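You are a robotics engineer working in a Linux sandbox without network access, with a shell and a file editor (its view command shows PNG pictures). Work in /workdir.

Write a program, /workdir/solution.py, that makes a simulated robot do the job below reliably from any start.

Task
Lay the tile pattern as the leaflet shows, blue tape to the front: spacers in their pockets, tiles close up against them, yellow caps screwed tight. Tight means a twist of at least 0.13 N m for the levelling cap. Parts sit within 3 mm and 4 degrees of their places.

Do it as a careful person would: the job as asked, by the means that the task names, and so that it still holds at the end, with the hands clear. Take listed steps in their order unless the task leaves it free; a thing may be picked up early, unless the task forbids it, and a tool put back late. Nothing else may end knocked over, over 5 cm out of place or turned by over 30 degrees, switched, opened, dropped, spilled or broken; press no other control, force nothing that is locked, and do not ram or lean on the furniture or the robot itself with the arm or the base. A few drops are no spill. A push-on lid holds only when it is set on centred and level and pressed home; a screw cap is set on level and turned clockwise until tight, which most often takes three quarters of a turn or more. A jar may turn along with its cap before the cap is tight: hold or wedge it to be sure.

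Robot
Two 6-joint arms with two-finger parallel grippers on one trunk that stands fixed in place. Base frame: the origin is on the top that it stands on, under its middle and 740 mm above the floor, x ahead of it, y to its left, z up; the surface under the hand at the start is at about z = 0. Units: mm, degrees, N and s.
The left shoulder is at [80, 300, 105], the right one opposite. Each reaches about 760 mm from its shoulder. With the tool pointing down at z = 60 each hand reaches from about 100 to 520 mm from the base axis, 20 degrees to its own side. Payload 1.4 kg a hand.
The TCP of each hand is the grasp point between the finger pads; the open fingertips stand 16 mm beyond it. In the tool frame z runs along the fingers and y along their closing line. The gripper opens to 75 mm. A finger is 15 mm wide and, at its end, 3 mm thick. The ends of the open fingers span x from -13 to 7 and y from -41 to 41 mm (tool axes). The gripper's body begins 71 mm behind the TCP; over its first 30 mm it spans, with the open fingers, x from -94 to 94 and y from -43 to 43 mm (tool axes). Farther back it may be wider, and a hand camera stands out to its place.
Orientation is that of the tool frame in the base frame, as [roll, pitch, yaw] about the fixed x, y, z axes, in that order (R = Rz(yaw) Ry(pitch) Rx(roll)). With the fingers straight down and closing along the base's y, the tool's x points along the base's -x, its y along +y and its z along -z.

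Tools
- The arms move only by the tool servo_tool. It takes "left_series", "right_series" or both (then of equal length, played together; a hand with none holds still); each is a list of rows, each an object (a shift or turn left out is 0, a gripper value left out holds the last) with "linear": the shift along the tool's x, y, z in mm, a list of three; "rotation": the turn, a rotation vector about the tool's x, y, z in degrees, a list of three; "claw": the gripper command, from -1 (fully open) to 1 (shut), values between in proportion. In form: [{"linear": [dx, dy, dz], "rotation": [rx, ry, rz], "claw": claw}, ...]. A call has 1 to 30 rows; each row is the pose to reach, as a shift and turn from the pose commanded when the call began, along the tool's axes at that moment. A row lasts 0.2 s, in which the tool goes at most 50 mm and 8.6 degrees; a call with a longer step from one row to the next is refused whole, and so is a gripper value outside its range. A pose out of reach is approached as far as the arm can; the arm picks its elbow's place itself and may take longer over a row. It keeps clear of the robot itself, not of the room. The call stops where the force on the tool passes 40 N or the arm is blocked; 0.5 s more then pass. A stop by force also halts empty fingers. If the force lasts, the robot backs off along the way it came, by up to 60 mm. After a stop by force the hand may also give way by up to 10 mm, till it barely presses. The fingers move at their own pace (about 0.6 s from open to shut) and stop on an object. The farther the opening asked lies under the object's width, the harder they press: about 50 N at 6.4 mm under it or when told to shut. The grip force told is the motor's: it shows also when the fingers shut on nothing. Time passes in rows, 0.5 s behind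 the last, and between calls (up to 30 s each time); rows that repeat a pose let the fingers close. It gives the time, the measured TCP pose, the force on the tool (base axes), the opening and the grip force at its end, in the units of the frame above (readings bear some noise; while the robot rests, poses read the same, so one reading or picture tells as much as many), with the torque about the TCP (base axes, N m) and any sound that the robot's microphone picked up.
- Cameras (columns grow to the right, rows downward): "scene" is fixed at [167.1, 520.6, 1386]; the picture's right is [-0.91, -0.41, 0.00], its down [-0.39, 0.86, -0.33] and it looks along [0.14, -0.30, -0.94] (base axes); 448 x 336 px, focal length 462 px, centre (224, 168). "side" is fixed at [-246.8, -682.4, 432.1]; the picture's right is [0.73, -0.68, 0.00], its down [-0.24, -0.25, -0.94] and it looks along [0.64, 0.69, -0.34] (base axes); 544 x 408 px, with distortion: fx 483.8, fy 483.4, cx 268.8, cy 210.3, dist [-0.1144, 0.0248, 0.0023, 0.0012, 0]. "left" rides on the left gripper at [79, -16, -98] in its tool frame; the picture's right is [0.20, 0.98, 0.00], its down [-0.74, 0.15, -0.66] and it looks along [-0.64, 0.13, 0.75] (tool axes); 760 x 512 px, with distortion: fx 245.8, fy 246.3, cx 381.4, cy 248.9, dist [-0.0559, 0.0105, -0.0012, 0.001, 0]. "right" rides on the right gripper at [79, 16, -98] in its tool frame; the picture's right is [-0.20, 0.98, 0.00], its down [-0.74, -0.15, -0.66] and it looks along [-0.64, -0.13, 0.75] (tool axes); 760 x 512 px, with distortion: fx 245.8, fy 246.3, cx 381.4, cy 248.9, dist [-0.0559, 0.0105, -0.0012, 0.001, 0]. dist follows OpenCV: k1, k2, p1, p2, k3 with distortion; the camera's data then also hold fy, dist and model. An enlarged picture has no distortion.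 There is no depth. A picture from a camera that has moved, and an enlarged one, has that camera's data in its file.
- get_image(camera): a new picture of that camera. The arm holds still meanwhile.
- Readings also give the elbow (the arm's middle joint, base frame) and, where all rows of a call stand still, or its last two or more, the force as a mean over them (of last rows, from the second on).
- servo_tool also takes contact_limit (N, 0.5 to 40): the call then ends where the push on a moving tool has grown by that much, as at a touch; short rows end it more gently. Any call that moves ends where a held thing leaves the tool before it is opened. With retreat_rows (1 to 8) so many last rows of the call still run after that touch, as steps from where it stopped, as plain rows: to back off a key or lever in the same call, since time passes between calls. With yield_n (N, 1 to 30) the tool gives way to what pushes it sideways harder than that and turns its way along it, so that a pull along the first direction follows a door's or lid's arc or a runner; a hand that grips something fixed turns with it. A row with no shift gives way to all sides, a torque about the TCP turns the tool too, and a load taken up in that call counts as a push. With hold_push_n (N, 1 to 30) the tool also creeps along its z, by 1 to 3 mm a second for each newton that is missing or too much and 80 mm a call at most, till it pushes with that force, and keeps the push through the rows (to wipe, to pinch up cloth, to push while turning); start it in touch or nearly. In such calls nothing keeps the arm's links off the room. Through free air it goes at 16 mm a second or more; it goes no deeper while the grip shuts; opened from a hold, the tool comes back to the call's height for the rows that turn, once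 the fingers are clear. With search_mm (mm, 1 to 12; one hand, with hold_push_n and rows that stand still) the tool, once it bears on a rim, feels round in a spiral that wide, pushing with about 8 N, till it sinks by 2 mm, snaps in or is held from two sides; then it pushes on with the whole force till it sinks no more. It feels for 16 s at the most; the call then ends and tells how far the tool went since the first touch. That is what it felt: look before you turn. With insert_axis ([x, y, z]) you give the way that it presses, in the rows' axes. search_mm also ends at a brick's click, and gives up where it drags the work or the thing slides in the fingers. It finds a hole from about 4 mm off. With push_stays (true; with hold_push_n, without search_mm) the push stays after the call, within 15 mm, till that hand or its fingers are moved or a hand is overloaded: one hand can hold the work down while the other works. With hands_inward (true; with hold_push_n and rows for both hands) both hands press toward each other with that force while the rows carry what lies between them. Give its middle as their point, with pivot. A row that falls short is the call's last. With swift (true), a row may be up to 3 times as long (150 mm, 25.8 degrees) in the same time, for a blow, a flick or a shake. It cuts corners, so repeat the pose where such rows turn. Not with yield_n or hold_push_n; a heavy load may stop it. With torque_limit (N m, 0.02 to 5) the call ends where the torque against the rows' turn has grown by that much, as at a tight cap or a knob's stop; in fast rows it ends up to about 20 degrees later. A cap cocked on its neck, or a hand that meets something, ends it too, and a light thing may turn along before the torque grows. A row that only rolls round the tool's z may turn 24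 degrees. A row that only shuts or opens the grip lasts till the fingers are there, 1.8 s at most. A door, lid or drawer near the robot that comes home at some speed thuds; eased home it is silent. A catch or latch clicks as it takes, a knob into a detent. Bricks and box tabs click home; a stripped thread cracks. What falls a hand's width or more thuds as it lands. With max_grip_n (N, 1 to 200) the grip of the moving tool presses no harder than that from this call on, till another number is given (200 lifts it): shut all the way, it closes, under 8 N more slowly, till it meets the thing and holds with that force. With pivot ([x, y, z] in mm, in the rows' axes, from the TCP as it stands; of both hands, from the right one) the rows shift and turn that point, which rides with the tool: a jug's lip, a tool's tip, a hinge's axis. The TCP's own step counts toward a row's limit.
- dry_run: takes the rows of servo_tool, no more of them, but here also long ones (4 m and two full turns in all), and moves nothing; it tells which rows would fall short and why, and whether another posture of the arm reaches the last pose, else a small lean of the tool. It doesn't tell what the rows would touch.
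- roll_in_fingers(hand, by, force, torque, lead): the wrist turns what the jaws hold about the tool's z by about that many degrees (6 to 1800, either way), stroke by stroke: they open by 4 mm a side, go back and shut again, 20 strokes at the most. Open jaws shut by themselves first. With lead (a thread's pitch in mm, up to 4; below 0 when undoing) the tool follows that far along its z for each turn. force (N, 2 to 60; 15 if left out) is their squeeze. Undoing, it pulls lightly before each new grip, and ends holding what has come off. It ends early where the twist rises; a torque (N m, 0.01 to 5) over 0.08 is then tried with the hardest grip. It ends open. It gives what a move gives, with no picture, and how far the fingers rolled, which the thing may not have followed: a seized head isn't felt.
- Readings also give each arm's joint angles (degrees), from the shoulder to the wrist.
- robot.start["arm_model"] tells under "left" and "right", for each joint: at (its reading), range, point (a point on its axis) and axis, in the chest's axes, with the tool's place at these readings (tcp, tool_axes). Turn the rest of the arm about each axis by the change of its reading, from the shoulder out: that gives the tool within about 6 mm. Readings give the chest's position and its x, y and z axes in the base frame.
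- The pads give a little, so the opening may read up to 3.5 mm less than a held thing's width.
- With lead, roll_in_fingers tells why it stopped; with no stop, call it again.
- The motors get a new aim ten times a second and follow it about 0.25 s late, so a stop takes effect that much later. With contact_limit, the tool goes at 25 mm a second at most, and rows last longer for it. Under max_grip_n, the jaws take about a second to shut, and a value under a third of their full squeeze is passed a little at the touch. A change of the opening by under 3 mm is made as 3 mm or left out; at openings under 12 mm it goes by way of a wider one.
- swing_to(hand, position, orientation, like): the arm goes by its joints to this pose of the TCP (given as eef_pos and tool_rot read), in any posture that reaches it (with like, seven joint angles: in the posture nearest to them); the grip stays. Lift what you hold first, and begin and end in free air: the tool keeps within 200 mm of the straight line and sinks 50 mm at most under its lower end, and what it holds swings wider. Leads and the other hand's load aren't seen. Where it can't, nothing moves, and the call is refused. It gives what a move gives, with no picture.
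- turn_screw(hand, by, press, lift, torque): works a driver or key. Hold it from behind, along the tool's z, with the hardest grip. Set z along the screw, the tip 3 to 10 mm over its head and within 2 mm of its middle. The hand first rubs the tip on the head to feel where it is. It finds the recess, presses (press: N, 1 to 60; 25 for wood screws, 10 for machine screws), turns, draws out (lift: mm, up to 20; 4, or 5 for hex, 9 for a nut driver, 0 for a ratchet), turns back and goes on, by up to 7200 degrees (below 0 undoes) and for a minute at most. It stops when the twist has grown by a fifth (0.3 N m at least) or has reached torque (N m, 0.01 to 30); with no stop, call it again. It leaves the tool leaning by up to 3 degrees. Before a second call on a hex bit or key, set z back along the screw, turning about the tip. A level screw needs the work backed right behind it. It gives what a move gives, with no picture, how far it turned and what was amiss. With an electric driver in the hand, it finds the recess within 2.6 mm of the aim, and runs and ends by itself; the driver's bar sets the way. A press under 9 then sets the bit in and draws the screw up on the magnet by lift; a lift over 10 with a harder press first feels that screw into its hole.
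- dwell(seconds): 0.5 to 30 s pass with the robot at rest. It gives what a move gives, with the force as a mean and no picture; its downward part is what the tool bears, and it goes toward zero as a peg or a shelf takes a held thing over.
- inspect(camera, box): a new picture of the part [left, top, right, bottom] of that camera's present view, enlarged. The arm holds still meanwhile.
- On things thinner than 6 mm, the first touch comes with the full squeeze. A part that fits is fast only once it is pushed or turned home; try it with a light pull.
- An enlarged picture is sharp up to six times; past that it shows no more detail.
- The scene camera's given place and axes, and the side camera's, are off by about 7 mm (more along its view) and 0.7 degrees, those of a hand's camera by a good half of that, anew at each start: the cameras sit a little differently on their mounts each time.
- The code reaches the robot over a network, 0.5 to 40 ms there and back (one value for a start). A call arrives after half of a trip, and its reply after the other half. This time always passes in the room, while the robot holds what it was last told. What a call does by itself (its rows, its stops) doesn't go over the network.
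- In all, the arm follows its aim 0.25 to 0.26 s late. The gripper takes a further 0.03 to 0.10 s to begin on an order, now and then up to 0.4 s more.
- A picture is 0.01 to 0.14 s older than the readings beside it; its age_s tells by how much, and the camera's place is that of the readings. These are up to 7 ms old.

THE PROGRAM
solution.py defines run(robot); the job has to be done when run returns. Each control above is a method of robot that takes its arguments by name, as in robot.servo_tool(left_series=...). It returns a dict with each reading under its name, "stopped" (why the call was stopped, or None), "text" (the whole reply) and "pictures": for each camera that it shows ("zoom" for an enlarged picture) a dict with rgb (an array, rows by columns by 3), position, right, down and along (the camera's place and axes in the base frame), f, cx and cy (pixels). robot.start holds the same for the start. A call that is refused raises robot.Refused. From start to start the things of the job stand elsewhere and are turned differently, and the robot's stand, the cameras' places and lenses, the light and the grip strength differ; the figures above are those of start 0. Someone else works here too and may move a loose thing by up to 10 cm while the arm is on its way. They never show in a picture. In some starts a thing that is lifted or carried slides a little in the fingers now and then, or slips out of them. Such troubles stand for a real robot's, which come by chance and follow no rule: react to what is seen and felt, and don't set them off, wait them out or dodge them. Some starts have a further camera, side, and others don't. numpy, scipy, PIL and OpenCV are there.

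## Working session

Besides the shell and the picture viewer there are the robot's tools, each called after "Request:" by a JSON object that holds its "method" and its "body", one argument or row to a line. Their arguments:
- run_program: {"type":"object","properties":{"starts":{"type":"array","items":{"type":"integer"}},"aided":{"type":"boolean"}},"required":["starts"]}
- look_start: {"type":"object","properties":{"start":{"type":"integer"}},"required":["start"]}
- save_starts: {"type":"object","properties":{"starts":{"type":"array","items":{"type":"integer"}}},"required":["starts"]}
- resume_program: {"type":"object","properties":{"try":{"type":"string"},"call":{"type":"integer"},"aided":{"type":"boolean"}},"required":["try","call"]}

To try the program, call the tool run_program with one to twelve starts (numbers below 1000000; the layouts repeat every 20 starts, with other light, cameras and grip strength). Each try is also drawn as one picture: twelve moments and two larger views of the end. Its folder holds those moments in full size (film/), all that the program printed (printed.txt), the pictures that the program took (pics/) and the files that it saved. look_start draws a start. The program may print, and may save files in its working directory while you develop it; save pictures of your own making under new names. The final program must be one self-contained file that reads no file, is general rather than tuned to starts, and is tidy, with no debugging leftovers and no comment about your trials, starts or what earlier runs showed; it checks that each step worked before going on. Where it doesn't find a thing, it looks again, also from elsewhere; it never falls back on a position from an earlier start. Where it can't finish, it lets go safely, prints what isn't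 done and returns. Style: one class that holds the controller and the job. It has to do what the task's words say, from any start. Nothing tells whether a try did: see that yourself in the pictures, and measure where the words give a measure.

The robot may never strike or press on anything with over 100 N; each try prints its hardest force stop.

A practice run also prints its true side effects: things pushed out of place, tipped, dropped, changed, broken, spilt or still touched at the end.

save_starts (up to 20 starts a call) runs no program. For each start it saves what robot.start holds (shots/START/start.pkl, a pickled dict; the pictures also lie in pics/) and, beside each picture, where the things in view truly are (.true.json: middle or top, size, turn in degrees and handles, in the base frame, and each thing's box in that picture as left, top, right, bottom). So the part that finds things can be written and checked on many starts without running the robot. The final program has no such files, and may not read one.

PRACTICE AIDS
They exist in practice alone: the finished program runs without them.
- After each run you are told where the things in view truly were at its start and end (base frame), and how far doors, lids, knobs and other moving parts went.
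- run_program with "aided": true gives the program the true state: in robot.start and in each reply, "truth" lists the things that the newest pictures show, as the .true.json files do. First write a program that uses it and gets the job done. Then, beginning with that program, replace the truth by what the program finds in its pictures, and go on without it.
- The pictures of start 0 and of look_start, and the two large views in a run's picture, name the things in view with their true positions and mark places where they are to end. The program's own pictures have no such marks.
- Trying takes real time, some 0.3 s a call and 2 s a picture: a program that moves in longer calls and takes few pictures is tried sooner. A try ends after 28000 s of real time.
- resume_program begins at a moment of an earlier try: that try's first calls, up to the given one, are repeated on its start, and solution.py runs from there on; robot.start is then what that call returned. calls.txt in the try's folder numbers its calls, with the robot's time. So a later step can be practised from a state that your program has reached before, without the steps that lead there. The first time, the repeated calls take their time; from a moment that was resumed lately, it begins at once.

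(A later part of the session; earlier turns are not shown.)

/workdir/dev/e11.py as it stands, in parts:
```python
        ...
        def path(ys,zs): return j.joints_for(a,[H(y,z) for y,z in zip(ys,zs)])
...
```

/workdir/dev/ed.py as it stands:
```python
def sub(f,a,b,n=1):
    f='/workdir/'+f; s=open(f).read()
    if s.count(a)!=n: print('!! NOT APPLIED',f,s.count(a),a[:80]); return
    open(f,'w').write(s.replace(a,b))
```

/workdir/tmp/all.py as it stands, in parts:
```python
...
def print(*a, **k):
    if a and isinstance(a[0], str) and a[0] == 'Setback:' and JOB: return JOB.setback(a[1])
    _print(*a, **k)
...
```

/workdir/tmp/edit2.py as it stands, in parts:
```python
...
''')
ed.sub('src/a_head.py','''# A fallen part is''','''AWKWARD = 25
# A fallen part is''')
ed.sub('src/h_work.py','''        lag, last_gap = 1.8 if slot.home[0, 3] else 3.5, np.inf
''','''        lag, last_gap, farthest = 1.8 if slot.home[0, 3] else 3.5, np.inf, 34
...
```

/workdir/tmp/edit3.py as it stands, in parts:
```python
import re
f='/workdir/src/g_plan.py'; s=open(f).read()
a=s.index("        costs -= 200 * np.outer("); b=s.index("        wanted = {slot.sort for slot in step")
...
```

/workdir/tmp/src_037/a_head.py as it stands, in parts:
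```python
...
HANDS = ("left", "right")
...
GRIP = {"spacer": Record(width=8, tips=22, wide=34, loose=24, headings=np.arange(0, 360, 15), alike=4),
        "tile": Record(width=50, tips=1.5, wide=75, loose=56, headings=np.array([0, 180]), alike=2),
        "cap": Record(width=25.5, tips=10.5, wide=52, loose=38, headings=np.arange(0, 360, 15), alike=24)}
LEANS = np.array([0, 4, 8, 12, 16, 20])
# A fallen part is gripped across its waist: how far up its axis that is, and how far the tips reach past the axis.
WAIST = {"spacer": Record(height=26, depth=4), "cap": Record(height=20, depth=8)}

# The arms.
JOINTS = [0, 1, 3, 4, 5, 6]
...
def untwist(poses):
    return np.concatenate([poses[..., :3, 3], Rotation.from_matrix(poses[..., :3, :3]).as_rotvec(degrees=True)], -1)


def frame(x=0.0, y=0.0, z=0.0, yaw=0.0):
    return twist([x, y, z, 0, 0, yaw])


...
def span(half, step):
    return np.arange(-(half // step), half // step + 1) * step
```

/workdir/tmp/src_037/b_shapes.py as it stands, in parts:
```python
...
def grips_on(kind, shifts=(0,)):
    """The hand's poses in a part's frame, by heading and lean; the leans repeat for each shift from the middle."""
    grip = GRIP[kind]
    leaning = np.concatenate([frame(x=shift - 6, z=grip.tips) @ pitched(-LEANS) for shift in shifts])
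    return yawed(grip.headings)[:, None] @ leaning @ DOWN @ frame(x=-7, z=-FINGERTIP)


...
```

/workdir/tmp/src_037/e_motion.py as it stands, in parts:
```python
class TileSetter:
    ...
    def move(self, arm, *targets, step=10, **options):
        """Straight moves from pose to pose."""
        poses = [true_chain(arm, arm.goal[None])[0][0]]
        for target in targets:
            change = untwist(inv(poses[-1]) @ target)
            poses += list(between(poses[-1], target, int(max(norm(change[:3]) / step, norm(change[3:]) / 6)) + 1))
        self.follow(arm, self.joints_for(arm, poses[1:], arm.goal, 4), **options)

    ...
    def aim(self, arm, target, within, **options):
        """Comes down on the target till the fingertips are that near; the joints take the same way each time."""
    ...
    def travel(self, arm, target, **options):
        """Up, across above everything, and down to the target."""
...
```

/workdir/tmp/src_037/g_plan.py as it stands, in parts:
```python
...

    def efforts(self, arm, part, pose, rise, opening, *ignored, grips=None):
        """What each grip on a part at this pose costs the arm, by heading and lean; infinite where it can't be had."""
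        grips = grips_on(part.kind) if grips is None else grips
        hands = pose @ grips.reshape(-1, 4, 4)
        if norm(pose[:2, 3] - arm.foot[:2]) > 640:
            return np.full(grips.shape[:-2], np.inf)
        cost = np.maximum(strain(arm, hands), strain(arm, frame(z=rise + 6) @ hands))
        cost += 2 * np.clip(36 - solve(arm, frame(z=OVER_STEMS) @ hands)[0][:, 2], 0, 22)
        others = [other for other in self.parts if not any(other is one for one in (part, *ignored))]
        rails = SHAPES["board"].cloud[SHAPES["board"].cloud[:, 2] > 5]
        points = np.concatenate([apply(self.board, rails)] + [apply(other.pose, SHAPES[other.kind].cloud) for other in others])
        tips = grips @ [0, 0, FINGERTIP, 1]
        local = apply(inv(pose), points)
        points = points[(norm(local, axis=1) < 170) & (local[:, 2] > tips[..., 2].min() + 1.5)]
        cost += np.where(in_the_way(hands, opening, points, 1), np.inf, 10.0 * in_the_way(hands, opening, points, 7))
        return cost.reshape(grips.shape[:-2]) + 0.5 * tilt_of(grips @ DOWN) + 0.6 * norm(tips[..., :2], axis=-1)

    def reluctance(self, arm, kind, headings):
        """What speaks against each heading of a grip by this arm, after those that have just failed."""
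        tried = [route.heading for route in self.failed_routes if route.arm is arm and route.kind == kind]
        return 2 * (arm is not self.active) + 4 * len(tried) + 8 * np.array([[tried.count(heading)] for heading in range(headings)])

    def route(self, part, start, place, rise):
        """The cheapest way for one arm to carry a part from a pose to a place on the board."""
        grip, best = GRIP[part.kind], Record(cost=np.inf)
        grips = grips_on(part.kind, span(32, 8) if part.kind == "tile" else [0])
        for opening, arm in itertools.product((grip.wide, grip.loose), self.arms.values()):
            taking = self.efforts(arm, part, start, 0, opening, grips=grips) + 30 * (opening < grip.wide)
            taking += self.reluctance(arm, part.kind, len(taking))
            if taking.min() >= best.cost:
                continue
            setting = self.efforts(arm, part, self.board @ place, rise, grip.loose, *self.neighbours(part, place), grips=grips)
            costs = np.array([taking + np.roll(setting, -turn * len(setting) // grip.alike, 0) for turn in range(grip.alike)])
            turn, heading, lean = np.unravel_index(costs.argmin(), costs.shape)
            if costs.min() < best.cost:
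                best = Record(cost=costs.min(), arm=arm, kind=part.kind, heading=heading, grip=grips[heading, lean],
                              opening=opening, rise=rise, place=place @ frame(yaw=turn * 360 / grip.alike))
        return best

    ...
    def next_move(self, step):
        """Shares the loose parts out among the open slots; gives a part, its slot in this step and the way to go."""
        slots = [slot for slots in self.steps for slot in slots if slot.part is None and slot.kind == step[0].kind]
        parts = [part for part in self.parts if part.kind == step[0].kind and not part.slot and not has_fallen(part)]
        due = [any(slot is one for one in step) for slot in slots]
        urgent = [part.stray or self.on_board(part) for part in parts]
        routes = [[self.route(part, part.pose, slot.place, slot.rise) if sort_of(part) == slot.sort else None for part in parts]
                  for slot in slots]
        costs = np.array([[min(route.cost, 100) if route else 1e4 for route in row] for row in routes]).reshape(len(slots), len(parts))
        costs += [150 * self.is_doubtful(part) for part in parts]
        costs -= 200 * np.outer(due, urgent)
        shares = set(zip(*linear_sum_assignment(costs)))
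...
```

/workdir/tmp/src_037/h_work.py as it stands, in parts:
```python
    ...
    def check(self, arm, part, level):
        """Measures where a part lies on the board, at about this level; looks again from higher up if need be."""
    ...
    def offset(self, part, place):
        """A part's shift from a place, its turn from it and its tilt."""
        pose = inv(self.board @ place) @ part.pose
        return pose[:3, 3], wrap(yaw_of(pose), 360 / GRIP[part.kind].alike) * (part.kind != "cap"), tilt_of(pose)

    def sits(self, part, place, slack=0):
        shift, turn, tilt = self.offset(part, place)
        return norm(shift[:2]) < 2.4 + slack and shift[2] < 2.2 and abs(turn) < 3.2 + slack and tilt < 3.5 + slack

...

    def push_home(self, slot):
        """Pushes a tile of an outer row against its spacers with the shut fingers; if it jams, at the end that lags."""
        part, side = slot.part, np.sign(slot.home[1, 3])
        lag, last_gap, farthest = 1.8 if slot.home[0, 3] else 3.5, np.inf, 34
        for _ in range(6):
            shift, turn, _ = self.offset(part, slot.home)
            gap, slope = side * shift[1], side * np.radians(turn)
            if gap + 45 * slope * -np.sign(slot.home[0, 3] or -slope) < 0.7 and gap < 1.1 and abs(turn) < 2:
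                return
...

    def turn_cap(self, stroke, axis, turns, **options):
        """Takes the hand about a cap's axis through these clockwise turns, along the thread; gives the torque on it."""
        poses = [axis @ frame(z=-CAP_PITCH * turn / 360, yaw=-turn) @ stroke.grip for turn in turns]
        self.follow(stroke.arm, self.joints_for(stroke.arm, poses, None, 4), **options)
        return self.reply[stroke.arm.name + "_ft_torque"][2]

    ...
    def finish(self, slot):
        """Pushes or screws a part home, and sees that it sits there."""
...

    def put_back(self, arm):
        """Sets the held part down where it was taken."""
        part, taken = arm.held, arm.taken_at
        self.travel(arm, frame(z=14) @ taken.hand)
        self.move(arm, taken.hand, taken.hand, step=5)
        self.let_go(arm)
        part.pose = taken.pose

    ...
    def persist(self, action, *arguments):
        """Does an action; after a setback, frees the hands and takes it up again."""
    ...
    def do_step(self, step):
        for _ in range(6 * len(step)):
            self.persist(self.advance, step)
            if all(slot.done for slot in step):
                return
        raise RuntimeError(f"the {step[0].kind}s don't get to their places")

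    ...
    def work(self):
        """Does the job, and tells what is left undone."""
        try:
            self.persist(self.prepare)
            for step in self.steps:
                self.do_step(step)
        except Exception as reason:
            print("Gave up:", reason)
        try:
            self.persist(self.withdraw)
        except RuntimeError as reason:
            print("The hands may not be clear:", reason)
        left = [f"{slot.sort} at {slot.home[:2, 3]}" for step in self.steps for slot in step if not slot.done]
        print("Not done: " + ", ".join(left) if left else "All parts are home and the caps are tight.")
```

```bash
cd /workdir; export OMP_NUM_THREADS=1 OPENBLAS_NUM_THREADS=1; python3 tmp/rel.py 032 2>&1 | cut -c1-200; ls runs | tail -40; cat dev/harness.py | head -120
```

```text
runs/032_start402
207 l tips out 5.7 z 1.4 open [ 0.3 -0.5 -2.1] lift [  0.6   0.2  30. ] w 56.3 F [ 2.9  3.2  2.9] | own [ 0.  4.  0.] | mid [ 0. -1.  0.]
249 r tips out 5.3 z 0.0 open [-1.9 -0.7  0.2] lift [  0.7   1.7  27.5] w 56.3 F [ 2.  -3.1  2.4] | own [-1.  6.  0.] | mid [ 0.  0.  0.]
299 l tips out 3.8 z 1.4 open [-0.4  0.4 -0.5] lift [-0.9 -1.4 21.9] w 56.3 F [ 1.5  3.8  4.5] | own [ 0.  5.  0.] | mid [ 0.  0.  0.]
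334 l tips out 5.5 z -0.9 open [-0.1  0.4  0.1] lift [ 0.3 -0.8 26.6] w 56.4 F [ 0.3 -0.1  6.1] | own [-0.  6.  0.] | mid [ 0. -0.  0.]
363 r tips out 5.8 z 0.5 open [ 0.2  0.  -1.2] lift [ 1.6 -1.9 28. ] w 56.3 F [-1.7 -2.4  3.8] | own [-0.  5.  0.] | mid [ 0. -0.  0.]
397 r tips out 4.2 z -0.7 open [-0.6  0.4 -0.2] lift [ 2.3 -1.9 25.6] w 56.3 F [-0.7 -1.   3.2] | own [-0.  4.  0.] | mid [ 0. -1.  0.]
runs/032_start403
235 l tips out 5.4 z 0.4 open [-0.5 -0.1 -1. ] lift [-2.2  1.4 29.7] w 56.2 F [-0.3 -0.6  2.1] | own [ 0.   4.8  0. ] | mid [ 0.  0.  0.]
269 r tips out 5.7 z 2.1 open [-0.7  0.8  0.1] lift [ 0.7 -0.4 25.7] w 56.2 F [-1.2  2.1  3.3] | own [ 0.   3.2 -1. ] | mid [ 0.  0.  0.]
343 l tips out 4.7 z 0.5 open [-0.1  1.   1.2] lift [-3.5  2.1 24.1] w 56.2 F [ 1.6  0.7  7.1] | own [ 1.  3.  0.] | mid [ 0.  0. -1.]
363 l tips out 4.0 z -0.7 open [ 0.6 -0.   0.4] lift [-1.8 -1.  27.9] w 56.2 F [ 1.5  1.   4.6] | own [-1.  3.  0.] | mid [ 0.  0. -1.]
385 l tips out 4.6 z 2.3 open [-0.7  0.9  0.3] lift [ 0.3 -3.5 27.3] w 56.2 F [ 1.2  1.1  4. ] | own [-0.1  7.2  0. ] | mid [ 0. -0.  0.]
413 r tips out 5.0 z 0.9 open [ 0.5 -0.2 -0.6] lift [-0.9  1.  26.9] w 56.0 F [-3.3 -1.8  5.6] | own [-0.   6.8  0. ] | mid [ 0. -0.  0.]
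449 l tips out 6.0 z 2.0 open [-0.6 -0.2  0.5] lift [-0.3 -0.9 25.8] w 56.2 F [-1.5 -1.6  8.5] | own [-1.  6. -1.] | mid [ 0. -0.  0.]
runs/032_start408
185 l tips out 6.9 z 1.1 open [ 0.   0.8 -1.2] lift [-2.3  0.3 31. ] w 56.3 F [ 0.3  1.4  2.9] | own [ 0.  6.  0.] | mid [ 0.  0.  0.]
216 r tips out 7.0 z 4.0 open [ 0.4 -0.2 -0.2] lift [ 1.6 -1.8 23.8] w 56.3 F [-4.7  4.6  2.9] | own [ 0.  7.  0.] | mid [ 0.  0.  0.]
245 l tips out 5.5 z -0.1 open [-0.  -0.9 -0.1] lift [-1.1  1.1 27.1] w 56.3 F [-0.3  2.1  4.4] | own [ 0.  5.  0.] | mid [ 0. -1.  0.]
273 l tips out 3.7 z 1.1 open [ 0.1  1.   0.2] lift [-1.  -3.9 28.2] w 56.3 F [ 1.4 -0.2  4.9] | own [ 1.  5.  0.] | mid [ 0. -0.  0.]
297 r tips out 4.6 z -0.4 open [ 0.2 -0.4 -0.9] lift [ 0.4 -0.2 30.3] w 56.3 F [-1.2  0.3  2.7] | own [-0.  5.  0.] | mid [ 0. -0.  0.]
323 r tips out 2.0 z 2.6 open [-0.1  0.4 -0.1] lift [-0.7 -0.3 24.8] w 56.3 F [-2.  -1.1  2.1] | own [ 1.  3.  0.] | mid [ 0. -2.  0.]
runs/032_start512
180 l tips out 3.1 z -0.5 open [-0.2  2.6  0.6] lift [ 2.2 -1.3 26.2] w 56.2 F [-0.5  0.6  7.9] | own [-0.3  6.6 -1. ] | mid [ 0.  0.  0.]
207 l tips out 5.6 z 0.2 open [-0.1  0.4  0.7] lift [  0.6   0.8  26.4] w 56.2 F [ 1.6 -1.5  4.6] | own [ 0.   5.5 -1. ] | mid [ 0.  0.  0.]
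241 l tips out 2.4 z -0.4 open [ 0.4 -0.4 -0.2] lift [  0.1   2.7  29.4] w 56.2 F [ 0.7  0.6  3.7] | own [-0.1  5.1  0. ] | mid [ 0.1 -1.   0. ]
261 l tips out 7.1 z 3.2 open [-0.8 -0.2 -2.1] lift [  2.7   1.   30.3] w 56.2 F [ 1.8  0.3  3.1] | own [-0.   5.5  0. ] | mid [ 0. -0.  0.]
289 r tips out 5.8 z 3.7 open [-0.5 -0.6  0. ] lift [  1.    2.4  28.6] w 56.2 F [ 4.7 -4.8  1.2] | own [ 0.2  4.6  0. ] | mid [ 0. -0.  0.]
319 l tips out 4.8 z 2.6 open [ 0.  -0.3 -0.5] lift [ 1.3 -0.8 28. ] w 56.2 F [ 1.9  0.7  6.1] | own [ 0.1  5.1 -1. ] | mid [ 0.9 -2.   0. ]
runs/032_start515
210 l tips out 7.7 z 1.0 open [-0.2 -1.1 -2. ] lift [  0.    1.8  31.2] w 56.3 F [ 1.2  1.1  3.3] | own [ 0.  5.  0.] | mid [ 0.  0.  0.]
240 r tips out 6.9 z 3.5 open [-0.8  0.4  0.3] lift [  2.8   1.2  25.4] w 56.3 F [ 0.1  1.4  1.3] | own [-1.  5.  0.] | mid [ 0. -1.  0.]
288 l tips out 1.7 z -0.6 open [ 0.6  0.1  1. ] lift [-0.3  0.5 26.8] w 56.3 F [ 2.7  2.   5. ] | own [ 0.  5.  0.] | mid [ 0.  0.  0.]
314 l tips out 3.4 z 1.2 open [ 0.2  0.9  0.5] lift [-0.1 -1.8 28.3] w 56.3 F [ 0.8  1.1  3.9] | own [-0.  6.  0.] | mid [ 0. -0.  0.]
343 r tips out 4.1 z 1.0 open [ 0.1  1.  -0.2] lift [ 2.2 -1.  28.6] w 56.3 F [-0.6 -0.7  3.2] | own [-0.  3.  0.] | mid [ 1. -1.  1.]
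371 r tips out 5.8 z 1.5 open [ 0.2 -0.4 -0.1] lift [ 1.1 -1.4 25.4] w 56.3 F [-0.9 -1.3  2.2] | own [-0.  5.  0.] | mid [ 0. -0.  0.]
runs/032_start516
212 l tips out 4.3 z 1.0 open [ 0.8  0.2 -1.2] lift [  0.2   0.1  24.2] w 56.0 F [-3.2 -1.1  3.7] | own [-0.5  4.2  1. ] | mid [ 0.  0.  0.]
242 r tips out 3.3 z 4.0 open [-0.4  0.5 -1. ] lift [-1.4 -0.9 25.8] w 56.0 F [ 1.9 -2.   1.5] | own [-1.3  4.6  0. ] | mid [ 0.  0.  0.]
270 l tips out 5.9 z -0.1 open [-0.3  0.6  0.1] lift [ 0.4 -0.5 27.5] w 56.0 F [-0.8 -0.2  4.3] | own [ 0.2  5.3  0. ] | mid [ 0.  0.  0.]
302 l tips out 9.8 z 5.1 open [ 1.2 -0.8 -4.4] lift [-0.1  1.1 31.6] w 56.0 F [-0.4  0.7  3. ] | own [-0.7  6.1  0. ] | mid [ 0. -0.  0.]
333 l tips out 6.1 z 3.1 open [-0.3  0.  -1.3] lift [-1.8 -0.2 29.5] w 56.0 F [-2.1  0.9  0.9] | own [ 1.   7.6  1. ] | mid [ 0. -0.  0.]
421 l tips out 6.4 z -0.4 open [ 0.1 -0.5 -0.1] lift [-0.5  1.3 30.7] w 56.2 F [-1.8  2.1  3.5] | own [ 0.9  4.4  0. ] | mid [ 0. -0.  0.]
runs/032_start522
217 l tips out 6.1 z 0.1 open [-0.2  0.6 -0.4] lift [ 0.5 -0.  27.5] w 56.2 F [ 1.2  1.   5.1] | own [-1.  6.  0.] | mid [ 0.  0.  0.]
314 r tips out 3.9 z 1.5 open [-0.1 -0.2 -0.7] lift [  1.4   2.3  28.5] w 56.2 F [ 0.4  2.6  4.1] | own [ 0.  5.  0.] | mid [ 0. -1.  0.]
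351 l tips out 5.3 z 1.2 open [-0.1 -0.1  0.1] lift [-0.1 -0.  23.3] w 56.2 F [ 0.8  0.5  1.1] | own [-1.  7.  0.] | mid [ 0.  0.  0.]
381 l tips out 2.1 z 2.2 open [ 0.2 -0.3 -0.8] lift [  0.    0.5  30.1] w 56.2 F [ 1.2 -0.8  4.3] | own [-1.  4.  0.] | mid [-1. -0.  0.]
415 r tips out 6.5 z 0.7 open [ 0.6 -0.4 -0.7] lift [ 0.9 -1.  28.9] w 56.2 F [-2.9 -2.3  3.7] | own [-0.  5.  0.] | mid [ 0. -0.  0.]
560 r tips out 5.2 z 0.5 open [ 0.1 -0.9  0.5] lift [ 3.1 -0.9 22.2] w 56.2 F [-1.4 -0.6  2.7] | own [-1.  5.  0.] | mid [ 0. -0.  0.]
runs/032_start538
247 l tips out 6.5 z 2.3 open [-0.6 -0.9 -2.4] lift [-0.9  3.1 31. ] w 56.1 F [ 0.6  1.2  3. ] | own [ 0.  5.  0.] | mid [ 0.  0.  0.]
276 r tips out 7.1 z 2.4 open [-0.1 -0.5 -1.3] lift [-0.1  0.5 29.7] w 56.1 F [-2.6  4.2  3.4] | own [ 0.  6.  0.] | mid [ 0.  0.  0.]
326 l tips out 1.4 z 2.7 open [ 0.3 -0.1 -0.1] lift [-2.2  1.4 26.3] w 56.1 F [ 2.3  3.5  3.5] | own [ 0.  5.  0.] | mid [ 0.  0.  0.]
357 l tips out 5.7 z 0.4 open [-0.9  0.7  0.3] lift [-0.1 -2.3 28.8] w 56.1 F [ 0.7  0.4  3.9] | own [-0.  6.  0.] | mid [ 0. -0.  0.]
384 r tips out 1.8 z 1.6 open [-0.1 -0.1 -1.8] lift [ 0.7 -0.1 28.7] w 56.1 F [-1.8 -1.   4. ] | own [-0.  4.  0.] | mid [ 0. -1.  0.]
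412 r tips out 3.6 z 1.7 open [-0.4  0.2  0.1] lift [  1.    0.   25.1] w 56.1 F [-1.7 -0.4  0.7] | own [-0.  5.  0.] | mid [ 0. -0.  0.]
034_start602
034_start603
034_start604
034_start605
034_start606
034_start607
034_start608
034_start609
034_start616
034_start618
035_start402
035_start601
035_start602
035_start609
035_start618
036_start19
037_start701
037_start702
037_start709
037_start710
037_start711
037_start712
037_start713
037_start714
037_start715
037_start717
037_start718
037_start719
038_start700
038_start703
038_start704
038_start705
038_start706
038_start707
038_start708
038_start716
038_start723
038_start728
038_start736
038_start739


# ---- development harness (not part of the final program)
import pickle, time, traceback
np.set_printoptions(precision=2, suppress=True, linewidth=200)
LOG = []; PICS = []; TRUTH = []
class Spy:
    def __init__(s, robot): s._r = robot; s.start = robot.start; s.Refused = robot.Refused; s.n = 0; s.last = None; s.drop = None; s.limit = 1e9
    def __getattr__(s, name):
        f = getattr(s._r, name)
        def call(**k):
            if name == 'servo_tool' and s.drop:
                rows = k.get('left_series') or k['right_series']; rows[-3]['claw'] = s.drop; rows[-1]['claw'] = 1; s.drop = None
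            if s.n > getattr(s, 'limit', 1e9): raise SystemError('enough calls')
            r = f(**k); s.n += 1; s.last = r
            if r.get('truth'): TRUTH.append((s.n, [f.name for f in traceback.extract_stack()[-9:-1]], r['truth']))
            if name in ('get_image', 'inspect'): s.pic = (s.n, 'zoom' if name == 'inspect' else k['camera']); PICS.append(s.pic)
            else:
                LOG.append(dict(kind='call', n=s.n, name=name, k=k, r={a: b for a, b in r.items() if a not in ('pictures', 'truth')}))
                if r['stopped'] and 'torque' not in r['stopped']: print('   STOP', s.n, r['stopped'])
            return r
        return call
JOB = None
_print = print
def print(*a, **k):
    if a and isinstance(a[0], str) and a[0] == 'Setback:' and JOB: return JOB.setback(a[1])
    _print(*a, **k)
_make_view, _locate, _refine = make_view, locate, refine
def make_view(picture, pose, solids=()):
    v = _make_view(picture, pose, solids); v.tag = getattr(JOB.robot, 'pic', None) if JOB else None; return v
def locate(views, pieces, guess, offsets, grain, spread, blockers=(), **k):
    t = time.process_time(); f = _locate(views, pieces, guess, offsets, grain, spread, blockers, **k)
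    names = [next((n for n, s in [*SHAPES.items(), *CLOSE_UP.items()] if s is p[0]), 'other') for p in pieces]
    LOG.append(dict(kind='fit', tags=[v.tag for v in views], pieces=list(zip(names, [p[1] for p in pieces])), guess=guess, fit=f and dict(vars(f)), grain=grain, spread=spread,
                    cpu=time.process_time() - t, by=traceback.extract_stack(limit=3)[-2].name, blockers=[b.astype(np.float32) for b in blockers]))
    return f
_fallen = locate_fallen
def locate_fallen(view, kind, guess):
    t = time.process_time(); p = _fallen(view, kind, guess); LOG.append(dict(kind='cand', tag=view.tag, what=kind, pose=guess, got=p, cpu=time.process_time() - t)); return p
def armstate(a): return {k: (v.copy() if isinstance(v, np.ndarray) else v) for k, v in vars(a).items() if k in ('name', 'model', 'sag', 'drive', 'play', 'command', 'motors', 'camera')}
import copy, base64
def f1(v): return ' '.join('%.1f' % x for x in np.ravel(v))
def snapshot(j):
    d = {k: v for k, v in vars(j).items() if k not in ('robot', 'reply')}
    for a in j.arms.values(): a.lens.image = None; a.lens.maps = {}
    return pickle.dumps(d)
SNAPS = {}
class Dev(TileSetter):
    def snap(s): SNAPS[s.robot.n] = snapshot(s)
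    def look(s, arm, *a, **k):
        v = super().look(arm, *a, **k)
        LOG.append(dict(kind='view', tag=v.tag, pose=v.pose, arm=armstate(arm), opening=s.opening(arm), board=s.board, note=getattr(s, 'note', ''), held=arm.held and dict(kind=arm.held.kind, in_hand=arm.held.in_hand)))
        return v
    def follow(s, arm, path, **k):
        before = armstate(arm); drop = getattr(s, 'drop', None)
        if drop and arm.held and len(path) > 8:
            s.drop = None; n = min(drop if drop >= 1 else max(int(drop * len(path)), 4), 26); s.robot.drop = 1 - 2 * min(s.opening(arm) + 16, 75) / 75
            d, s.robot.drop = s.robot.drop, None
            if n > 11: super().follow(arm, path[:n - 8], **k)
            s.robot.drop = d; super().follow(arm, path[n - 8 if n > 11 else 0:n + 2], **k); s.set_fingers(arm, 0); s.note_('DROP', arm.held.kind, 'row', n, 'of', len(path), f1(s.hand(arm)[:3, 3]))
            raise RuntimeError('the held thing left the tool (test)')
        try: super().follow(arm, path, **k)
        finally: LOG.append(dict(kind='follow', n=s.robot.n, before=before, after=armstate(arm), goal=np.array(path[-1]), k=k, rows=len(path), by=traceback.extract_stack(limit=3)[-3].name))
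    def say(s, *a): print('[%d %.0fs]' % (s.robot.n, s.reply['t']), *a)
    def note_(s, *a): LOG.append(dict(kind='note', n=s.robot.n, t=s.reply['t'], text=' '.join(str(x) for x in a)))
    def aim(s, arm, target, within, **k):
        n = s.robot.n; super().aim(arm, target, within, **k); s.note_('  aim x%d' % (s.robot.n - n), f1(s.miss(arm, target)))
    def lower(s, arm, place, *a):
        n = s.robot.n
        try: super().lower(arm, place, *a)
        finally: s.note_('  lower', a, 'calls', s.robot.n - n, f1(untwist(inv(s.board @ place) @ s.hand(arm) @ arm.held.in_hand)), 'F', f1(s.reply[arm.name + '_ft_force']))
    def take(s, part, route):
        arm = route.arm; before = part.pose; super().take(part, route); s.note_('  took; seen off', f1(untwist(inv(before) @ part.pose)), 'width %.1f' % s.opening(arm))
    def sight_both(s, arm, place):
        p = arm.held; a, b = p.in_hand, s.board; r = super().sight_both(arm, place); q = [e['fit']['quality'] for e in LOG if e['kind'] == 'fit' and e['fit']][-2:]
        s.note_('  sight q %.2f %.2f' % tuple(q), 'inhand', f1(untwist(inv(a) @ p.in_hand)), '| board', f1(untwist(inv(b) @ s.board)), '| off', f1(untwist(inv(s.board @ place) @ p.pose)), '| F', f1(s.reply[arm.name + '_ft_force'])); return r
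    def check(s, arm, part, level):
        super().check(arm, part, level); q = [e['fit']['quality'] for e in LOG if e['kind'] == 'fit' and e['fit']][-2:]
        s.note_('  check q %.2f %.2f' % tuple(q), f1(untwist(inv(s.board) @ part.pose)))
    def bring(s, part, slot, route):
        s.note_('bring', sort_of(part), f1(part.pose[:2, 3]), route.arm.name, 'cost %.0f' % route.cost, 'lean %.0f' % tilt_of(route.grip @ DOWN), 'to', f1(route.place[:3, 3]), '' if slot else 'RELAY')
        super().bring(part, slot, route)
    def finish(s, slot):
        if slot.kind == 'cap' or slot.kind == 'tile' and slot.home[1, 3]: s.snap()
        super().finish(slot); s.note_('  done', *[f1(x) for x in s.offset(slot.part, slot.home)])
    def stroke_for(s, slot):
        r = super().stroke_for(slot); s.note_('  stroke', r.arm.name, 'sweep', r.sweep, 'lean %.0f cost %.0f' % (tilt_of(r.grip @ DOWN), r.cost)); return r
    def spin(s, stroke, axis):
        a = stroke.arm; m = s.miss(a, axis @ stroke.grip); r = super().spin(stroke, axis)
        s.note_('  spin at', f1((inv(s.board) @ axis)[:3, 3] - [0, 0, 9]), 'miss', f1(m[:3]), '-> %.0f' % r[0], r[1], 'T %.2f w %.1f' % (s.reply[a.name + '_ft_torque'][2], s.opening(a))); return r
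    def tighten(s, stroke, axis, drag):
        n = len(LOG); r = super().tighten(stroke, axis, drag)
        s.note_('  tighten at', f1((inv(s.board) @ axis)[:3, 3] - [0, 0, 9]), 'drag %.2f turned %.0f' % (drag, r), ' '.join('%.2f' % e['r'][stroke.arm.name + '_ft_torque'][2] for e in LOG[n:] if e['kind'] == 'call')); return r
    def next_move(s, step): s.snap(); return super().next_move(step)
    def survey(s, spot, turn=0):
        super().survey(spot, turn); s.note_('survey', f1(spot), turn, len(s.parts), 'missing', s.missing())
    def stand_up(s, part, route):
        s.snap(); s.say('stand up', part.kind, f1(part.pose[:3, 3]), 'tilt %.0f dir %.0f' % (tilt_of(part.pose), bearing(part.pose[:3, 2])), route.arm.name, 'h', route.heading, 'cost %.0f lean %.0f, %.0f left %.0f' % (route.cost, tilt_of(part.pose @ route.grip @ DOWN), tilt_of(route.release @ DOWN), tilt_of(route.release @ inv(route.grip))), 'at', f1(route.release[:3, 3]))
        super().stand_up(part, route)
    def note_strays(s, arm, view, spot):
        n, c = len(s.parts), s.robot.n; super().note_strays(arm, view, spot); LOG.append(dict(kind='truth', tag=view.tag, truth=s.robot.last.get('truth')))
        if len(s.parts) > n: s.say('strays after %d zooms' % (s.robot.n - c), *['| %s %s yaw %.0f tilt %.0f' % (sort_of(p), f1(p.pose[:3, 3]), yaw_of(p.pose), tilt_of(p.pose)) for p in s.parts[n:]])
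    def setback(s, e): s.say('SETBACK', str(e)[:90]); s.note_('SETBACK', e)
def start_dev(robot, cls, snap=None, n=0):
    global JOB
    if snap:
        JOB = cls.__new__(cls); vars(JOB).update(pickle.loads(base64.b64decode(snap))); JOB.robot = Spy(robot); JOB.robot.n = n; JOB.reply = robot.start
    else: JOB = cls(Spy(robot))
    for p in JOB.parts + JOB.hints: p.stray = getattr(p, 'stray', False); p.sides = getattr(p, 'sides', [])
    JOB.letdowns = getattr(JOB, 'letdowns', [])
    JOB.robot.pic = (0, 'scene'); return JOB
def save_log():
    if TRUTH: pickle.dump(TRUTH, open('truth.pkl', 'wb'))
    pickle.dump(dict(log=LOG, pics=PICS, start={k: v for k, v in JOB.robot.start.items() if k != 'pictures'}, board=JOB.board, snaps=SNAPS,
                     arms={h: {k: v for k, v in vars(a).items() if k != 'lens'} for h, a in JOB.arms.items()}, parts=JOB.parts), open('log.pkl', 'wb'))
    open('notes.txt', 'w').write(''.join('[%d %.0fs] %s\n' % (e['n'], e['t'], e['text']) for e in LOG if e['kind'] == 'note'))
```

```bash
cd /workdir; export OMP_NUM_THREADS=1 OPENBLAS_NUM_THREADS=1; ls runs/*/truth.pkl | tail -30; ls runs/038_start705 runs/038_start705/film; cat runs/038_start705/printed.txt; cat dev/mock.py; cat dev/e15.py; cat dev/meas.py
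```

```text
runs/032_start402/truth.pkl
runs/032_start403/truth.pkl
runs/032_start408/truth.pkl
runs/032_start512/truth.pkl
runs/032_start515/truth.pkl
runs/032_start516/truth.pkl
runs/032_start522/truth.pkl
runs/032_start538/truth.pkl
runs/033_start516/truth.pkl
runs/035_start402/truth.pkl
runs/035_start601/truth.pkl
runs/035_start602/truth.pkl
runs/035_start609/truth.pkl
runs/035_start618/truth.pkl
runs/038_start705:
calls.txt
film
film.png
pics
printed.txt
solution.py

runs/038_start705/film:
00_0s.png
01_46s.png
02_93s.png
03_159s.png
04_244s.png
05_353s.png
06_493s.png
07_682s.png
08_897s.png
09_1117s.png
10_1309s.png
11_1461s.png
All parts are home and the caps are tight.
# python3 dev/mock.py run call 'code' : runs code on a snapshot with an ideal robot and ideal vision (catches python errors)
import sys,pickle,base64,glob,os
os.chdir('/workdir')
src=''.join(open(f).read() for f in sorted(glob.glob('src/[a-y]_*.py')))+open('dev/harness.py').read()
exec(compile(src,'all','exec')); open('tmp/all.py','w').write(src)
D=pickle.load(open(glob.glob(f'runs/{sys.argv[1]}')[0]+'/log.pkl','rb')); n=int(sys.argv[2]) or max(D['snaps'])
class Mock:
    class Refused(Exception): pass
    def __init__(s): s.start={}; s.t=0
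    def bind(s,j):
        s.j=j; s.cmd={h:a.command.copy() for h,a in j.arms.items()}; s.q={h:a.motors.copy() for h,a in j.arms.items()}; s.w={h:75. for h in j.arms}; s.c=dict(s.w); s.sag={h:a.sag.copy() for h,a in j.arms.items()}; j.reply=s.rep()
    def rep(s,**k):
        r=dict(t=s.t,stopped=None,text='',pictures={})
        for h,a in s.j.arms.items():
            P=chain(a,s.q[h][None])[0][0]; q=np.zeros(7); q[JOINTS]=s.q[h]
            r.update({h+'_eef_pos':P[:3,3],h+'_tool_rot':Rotation.from_matrix(P[:3,:3]).as_euler('xyz',degrees=True),h+'_joint angles':q.round(1),h+'_gripper_width':s.w[h],h+'_ft_force':np.zeros(3),h+'_ft_torque':np.array([0,0,.25*(getattr(s,'grip',0)==40 and s.w[h]<30)]),h+'_grip_force':0})
        r.update(k); return r
    def servo_tool(s,**k):
        s.grip=k.get('max_grip_n',getattr(s,'grip',0))
        for h,a in s.j.arms.items():
            rows=k.get(h+'_series')
            if not rows: continue
            assert 1<=len(rows)<=30
            c0=s.cmd[h]; last=np.eye(4)
            for row in rows:
                T=twist(np.r_[row.get('linear',[0]*3),row.get('rotation',[0]*3)]); d=untwist(inv(last)@T); last=T
                pace=3 if k.get('swift') else 1; assert norm(d[:3])<=50*pace and (norm(d[3:])<=8.6*pace or norm(d[3:5])<1e-6 and norm(d[3:])<=24),d
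                s.cmd[h]=c0@T; q,room=solve(a,s.cmd[h][None],s.q[h]+s.sag[h],chain); q=q[0]-s.sag[h]
                s.q[h]=np.clip(s.q[h],q-FRICTION,q+FRICTION); s.t+=.2
                if 'claw' in row: s.c[h]=(1-row['claw'])*37.5
            tcp=s.j.hand(a)[:3,3]; near=[GRIP[p.kind].width-1.5 for p in sorted(s.j.parts,key=lambda p:-p.pose[2,3]) if p is a.held or norm(p.pose[:2,3]-tcp[:2])<14 and tcp[2]-p.pose[2,3]<HEIGHT[p.kind]+16]
            s.w[h]=max([s.c[h]]+near[:1])
        s.t+=.5; return s.rep()
    def pic(s): return dict(rgb=np.zeros((512,760,3)),f=246,cx=380,cy=256)
    def get_image(s,camera): return s.rep(pictures={camera:s.pic()})
    def inspect(s,camera,box): assert 0<=box[0]<box[2]<=760 and 0<=box[1]<box[3]<=512,box; return s.rep(pictures={'zoom':s.pic()})
    def dwell(s,seconds): s.t+=seconds; return s.rep()
    def roll_in_fingers(s,**k): s.t+=10; return s.rep(text='tight')
def _locate(views,pieces,guess,offsets,grain,spread,blockers=(),**k):
    assert np.asarray(offsets).shape[1]==6 and len(spread)==6
    return Record(pose=guess,offset=np.zeros(6),quality=.8,seen=100,doubt=np.ones(6)*.1,merit=3)
def polish(views,pieces,fit,*a,**k): return fit
def glaze_hues(v,p): return np.array([1,-1.])
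m=Mock(); j=start_dev(m,Dev,base64.b64encode(D['snaps'][n]),n); m.bind(j)
if not hasattr(j,'stock_known'):
    j.stock_known=True; j.failed_routes=[]; old=j.steps; j.steps=leaflet_steps()
    for a,b in zip(sum(old,[]),sum(j.steps,[])):
        if a.part: b.part=a.part; b.done=True; a.part.slot=b
    for a in j.arms.values(): a.fingers_found=True
j.letdowns=getattr(j,'letdowns',[])
for p in j.parts: p.sides=[]
try: exec(sys.argv[3])
finally:
    if len(sys.argv)>4: print(''.join('[%d %.0fs] %s\n' % (e['n'], e['t'], e['text']) for e in LOG if e['kind'] == 'note' and sys.argv[4] in e['text']))
    print('end t %.0f calls %d cpu %.0f'%(m.t,j.robot.n,time.process_time()))
def run(robot):
    j=start_dev(robot,Dev,SNAP,SNAPN)
    try:
        j.do_step(j.steps[3]); j.persist(j.withdraw); j.say('end')
    except Exception: print(traceback.format_exc()[-900:])
    finally: save_log()
# python3 dev/meas.py RUN x,y,yaw from to [slots...] : laid tiles in the board's frame, from a harness-free run's own pictures
import sys; sys.path.insert(0,'/workdir/dev')
from lib import *
def pairs(run,a,b):
    fs=sorted(glob.glob(f'/workdir/runs/{run}/pics/*.png'),key=lambda f:int(os.path.basename(f).split('_')[0])); out=[]
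    for f,g in zip(fs,fs[1:]):
        n=int(os.path.basename(f).split('_')[0])
        if a<=n<=b and f.endswith(('left.png','right.png')) and g.endswith('zoom.png'): out.append((n,f,g))
    return out
def view(f,cam):
    p=loadpic(f); return make_view(p,camera_pose(p),posed(gripper_solids(40),inv(cam))+posed(gripper_solids(0),inv(cam))+posed(gripper_solids(56),inv(cam)))
if __name__=='__main__':
    run=sys.argv[1]; x,y,yaw=map(float,sys.argv[2].split(',')); B0=frame(x,y,25,yaw); st=pickle.load(open('/workdir/shots/0/start.pkl','rb'))
    cams={h:make_arm(st,h).camera for h in HANDS}; homes=[(u,v) for v in(54,0,-54) for u in(-104,0,104)]
    for n,f,g in pairs(run,int(sys.argv[3]),int(sys.argv[4])):
        h='left' if 'left' in f else 'right'; V=[view(f,cams[h]),view(g,cams[h])]
        pieces=alone('board')+[(SHAPES['tile'],frame(u,v)) for u,v in homes[3:6]]+[(SHAPES['spacer'],frame(u,v,-4)) for u,v in POCKETS]
        bl=[s for u,v in homes[:3]+homes[6:] for s in posed(SHAPES['tile'].solids,frame(u,v))]
        cen=frame(*V[0].pose[:3,3]+130*V[0].pose[:3,2]); pc=[(s,inv(cen)@B0@P) for s,P in pieces]
        fit=locate(V[:1],pc,cen,grid(span(24,6),span(24,6),span(18,9),span(6,3),span(6,3),span(6,3)),6,[30,30,30,8,8,8],tries=10,finest=1.2)
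        B=fit.pose@inv(cen)@B0
        fit=refine(V,pieces,B,[3,3,3,2,2,2],(2,1.3,.9,.7,.6),blockers=[b@inv(B) for b in bl]); B=fit.pose; out=[]
        for u,v in homes:
            if len(sys.argv)>5 and '%d,%d'%(u,v) not in sys.argv[5:]: continue
            blk=[s for w in homes if w!=(u,v) for s in posed(SHAPES['tile'].solids,B@frame(*w))]+posed(SHAPES['board'].solids,B)+[s for w in POCKETS for s in posed(SHAPES['spacer'].solids,B@frame(*w,-4))]
            t=locate(V[:1],alone('tile'),B@frame(u,v),grid(span(3,1),span(7,1),[0],[0],[0],span(4,1)),1,[3,6,.2,.1,.1,3],blk,tries=3,finest=.5)
            if t and t.quality>.3: out.append('(%d,%d) %5.1f %5.1f %4.1f q%.2f'%(u,v,*t.offset[[0,1,5]],t.quality))
            else: out.append('(%d,%d) %22s'%(u,v,'-'))
        print(n,h[0],'q%.2f'%fit.quality,' | '.join(out),flush=True)
```

```bash
cd /workdir; export OMP_NUM_THREADS=1 OPENBLAS_NUM_THREADS=1
python3 - <<'P'
import sys; sys.path.insert(0,'dev')
import ed
s=open('src/h_work.py').read()
a=s.index('    def push_home(self, slot):'); b=s.index('    def turn_cap(')
new='''    def gap_of(self, slot):
        """How far a tile of an outer row lies out from its home, and how much that grows with each mm along it."""
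        shift, turn, _ = self.offset(slot.part, slot.home)
        return np.sign(slot.home[1, 3]) * np.array([shift[1], np.radians(turn)])

    def lies_close(self, slot, slack=0):
        gap, slope = self.gap_of(slot)
        at_spacers = gap - 45 * slope * np.sign(slot.home[0, 3] or -slope)
        return at_spacers < 0.7 + slack and gap < 1.1 + slack and abs(np.degrees(slope)) < 2 + slack

    def push_line(self, slot, along, lag):
        """Where the fingertips start, touch, end and draw back to in a push at this point along a tile's outer edge."""
        (gap, slope), side = self.gap_of(slot), np.sign(slot.home[1, 3])
        x, out = self.offset(slot.part, slot.home)[0][0] + along + np.clip(along, -5, 5), gap + slope * along
        return [self.board @ slot.home @ frame(x, side * (28.6 + y), 1) for y in (out + 5, out + 0.5, -lag, 4 - lag)]

    def push(self, slot, along, lag):
        """Pushes a tile of an outer row with the shut fingers, near this point along its edge, aiming lag beyond its home."""
        part = slot.part
        for along in (along, along / 3, 0):
            start, _, end, _ = self.push_line(slot, along, lag)
            arm, grip = self.handiest(part, grips_on("tile"), 0, (start, 8), (end, 0))
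            if arm:
                break
        else:
            raise RuntimeError("the tile can't be pushed")
        above = frame(z=26) @ start @ grip
        if arm is not self.active or norm(untwist(inv(above) @ self.hand(arm)) / [1, 1, 1, 0.3, 0.3, 0.3]) > 90:
            self.travel(arm, above, opening=0)
            self.check(arm, part, 0)
        start, touch, end, back = (pose @ grip for pose in self.push_line(slot, along, lag))
        self.move(arm, frame(z=26) @ start, opening=0)
        self.aim(arm, start, 1.6)
        self.move(arm, touch, end, end, step=2.5)
        self.move(arm, back, frame(z=26) @ start)
        shift, turn, _ = self.offset(part, slot.home)
        part.pose = frame(*self.board[:3, 1] * -2 / 3 * shift[1]) @ part.pose @ frame(yaw=-turn)
        self.check(arm, part, 0)

    def push_home(self, slot):
        """Pushes a tile of an outer row till it lies against its spacers; if it jams, at the end that lags."""
        lag, last_gap = 1.8 if slot.home[0, 3] else 3.5, np.inf
        for _ in range(6):
            if self.lies_close(slot):
                return
            gap, slope = self.gap_of(slot)
            jammed = gap > last_gap - 0.5 and abs(np.degrees(slope)) > 1
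            self.push(slot, PUSH_SPAN * np.sign(slope) if jammed else np.clip(1040 * slope / max(gap, 0.5), -PUSH_SPAN, PUSH_SPAN), lag)
            lag, last_gap = min(lag + 0.8, 4), gap

'''
open('src/h_work.py','w').write(s[:a]+new+s[b:])
ed.sub('src/h_work.py','''    def put_back(self, arm):''','''    def review(self, slot, slack):
        """Measures a laid tile anew and pushes it back if it has been nudged; tells whether it had been."""
        part, (u, v), slot.done = slot.part, slot.home[:2, 3], False
        arm, grip = self.handiest(part, grips_on("tile", TILE_SHIFTS), GRIP["tile"].loose, (frame(z=13) @ part.pose, 0))
        if not arm:
            raise RuntimeError("the tile can't be looked at")
        self.travel(arm, frame(z=30) @ part.pose @ grip, opening=GRIP["tile"].loose)
        self.check(arm, part, 0)
        swing = self.offset(part, slot.home)[0][1]
        if v and not self.lies_close(slot, slack):
            self.finish(slot)
        elif u and not v and abs(swing) > 1.6 + slack:
            beside = next(other for other in self.slots("tile") if other.home[0, 3] == u and other.home[1, 3] * swing > 0)
            self.push(beside, PUSH_SPAN * np.sign(u), 3.5)
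        else:
            slot.done = self.sits(part, slot.home, 0.4)
            return False
        return True

    def review_tiles(self):
        """Laying a tile may nudge those that lie already, so all are looked over till none needs another push."""
        for slack in (0.3, 0.6, 0.9):
            pushed = False
            for slot in sorted(self.slots("tile"), key=lambda slot: slot.home[0, 3]):
                try:
                    pushed |= self.persist(self.review, slot, slack)
                except RuntimeError as reason:
                    print("A tile may not be home:", reason)
            if not pushed:
                return

    def put_back(self, arm):''')
ed.sub('src/h_work.py','''            for step in self.steps:
                self.do_step(step)
        except Exception''','''            *laying, capping = self.steps
            for step in laying:
                self.do_step(step)
            self.review_tiles()
            self.do_step(capping)
        except Exception''')
ed.sub('src/g_plan.py','''    def reluctance(self''','''    def handiest(self, part, grips, opening, *stations):
        """The arm and the grip that best reach all these poses, each with its rise; no arm if none does."""
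        costs = np.array([np.max([self.efforts(arm, part, pose, rise, opening, grips=grips) for pose, rise in stations], 0)
                          + 20 * (arm is not self.active) for arm in self.arms.values()])
        hand, heading, lean = np.unravel_index(costs.argmin(), costs.shape)
        return self.arms[HANDS[hand]] if costs.min() < np.inf else None, grips[heading, lean]

    def reluctance(self''')
ed.sub('src/g_plan.py','span(32, 8) if part.kind','TILE_SHIFTS if part.kind')
ed.sub('src/g_plan.py','''        slots = [slot for slots in self.steps for slot in slots if slot.part is None and slot.kind == step[0].kind]
''','''        slots = [slot for slot in self.slots(step[0].kind) if slot.part is None]
''')
ed.sub('src/g_plan.py','''    def efforts(self''','''    def slots(self, kind):
        return [slot for step in self.steps for slot in step if slot.kind == kind]

    def efforts(self''')
ed.sub('src/a_head.py','''LEANS = np.array([0, 4, 8, 12, 16, 20])
''','''LEANS = np.array([0, 4, 8, 12, 16, 20])
# How far from its middle a tile may be gripped, and pushed.
TILE_SHIFTS = np.arange(-32, 33, 8)
PUSH_SPAN = 34
''')
P
grep -n "def span" -A3 src/a_head.py; time python3 dev/mock.py 035_start602 61 'for step in j.steps[:4]: j.do_step(step)
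n=j.robot.n; j.review_tiles(); print("review calls",j.robot.n-n,[s.done for s in j.slots("tile")])
T=j.slots("tile"); T[4].part.pose=j.board@T[4].home@frame(y=4); T[0].part.pose=j.board@T[0].home@frame(y=2.6,yaw=-2.5); n=j.robot.n; j.review_tiles(); print("review calls",j.robot.n-n,[s.done for s in j.slots("tile")])' done | tail -20
```

```text
130:def span(half, step):
131-    return np.arange(-(half // step), half // step + 1) * step
132-
133-
review calls 30 [np.True_, np.True_, np.True_, np.True_, np.True_, np.True_, np.True_, np.True_, np.True_]
review calls 129 [False, np.True_, np.True_, np.True_, np.True_, np.True_, np.True_, np.True_, np.True_]
[89 38s]   done 0.0 -0.0 0.0 -0.0 0.0
[103 59s]   done 0.0 0.0 0.0 -0.0 0.0
[117 83s]   done 0.0 -0.0 0.0 -0.0 0.0
[130 102s]   done -0.0 -0.0 0.0 0.0 0.0
[146 129s]   done 0.1 -0.0 0.0 -0.0 0.0
[162 155s]   done 0.1 -0.1 0.0 -0.0 0.0
[178 180s]   done 0.1 -0.1 0.0 -0.0 0.0
[212 227s]   done 0.0 0.3 0.0 0.0 0.0
[242 266s]   done 0.1 0.3 0.0 0.0 0.0
[272 305s]   done 0.0 0.3 0.0 0.0 0.0
[302 341s]   done 0.0 -0.3 0.0 0.0 0.0
[332 380s]   done 0.1 -0.3 0.0 0.0 0.0
[362 418s]   done 0.0 -0.3 0.0 0.0 0.0
[429 501s]   done -0.0 0.2 0.0 0.0 0.0

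end t 628 calls 521 cpu 24
real	0m24.048s
user	0m23.583s
sys	0m0.316s
```

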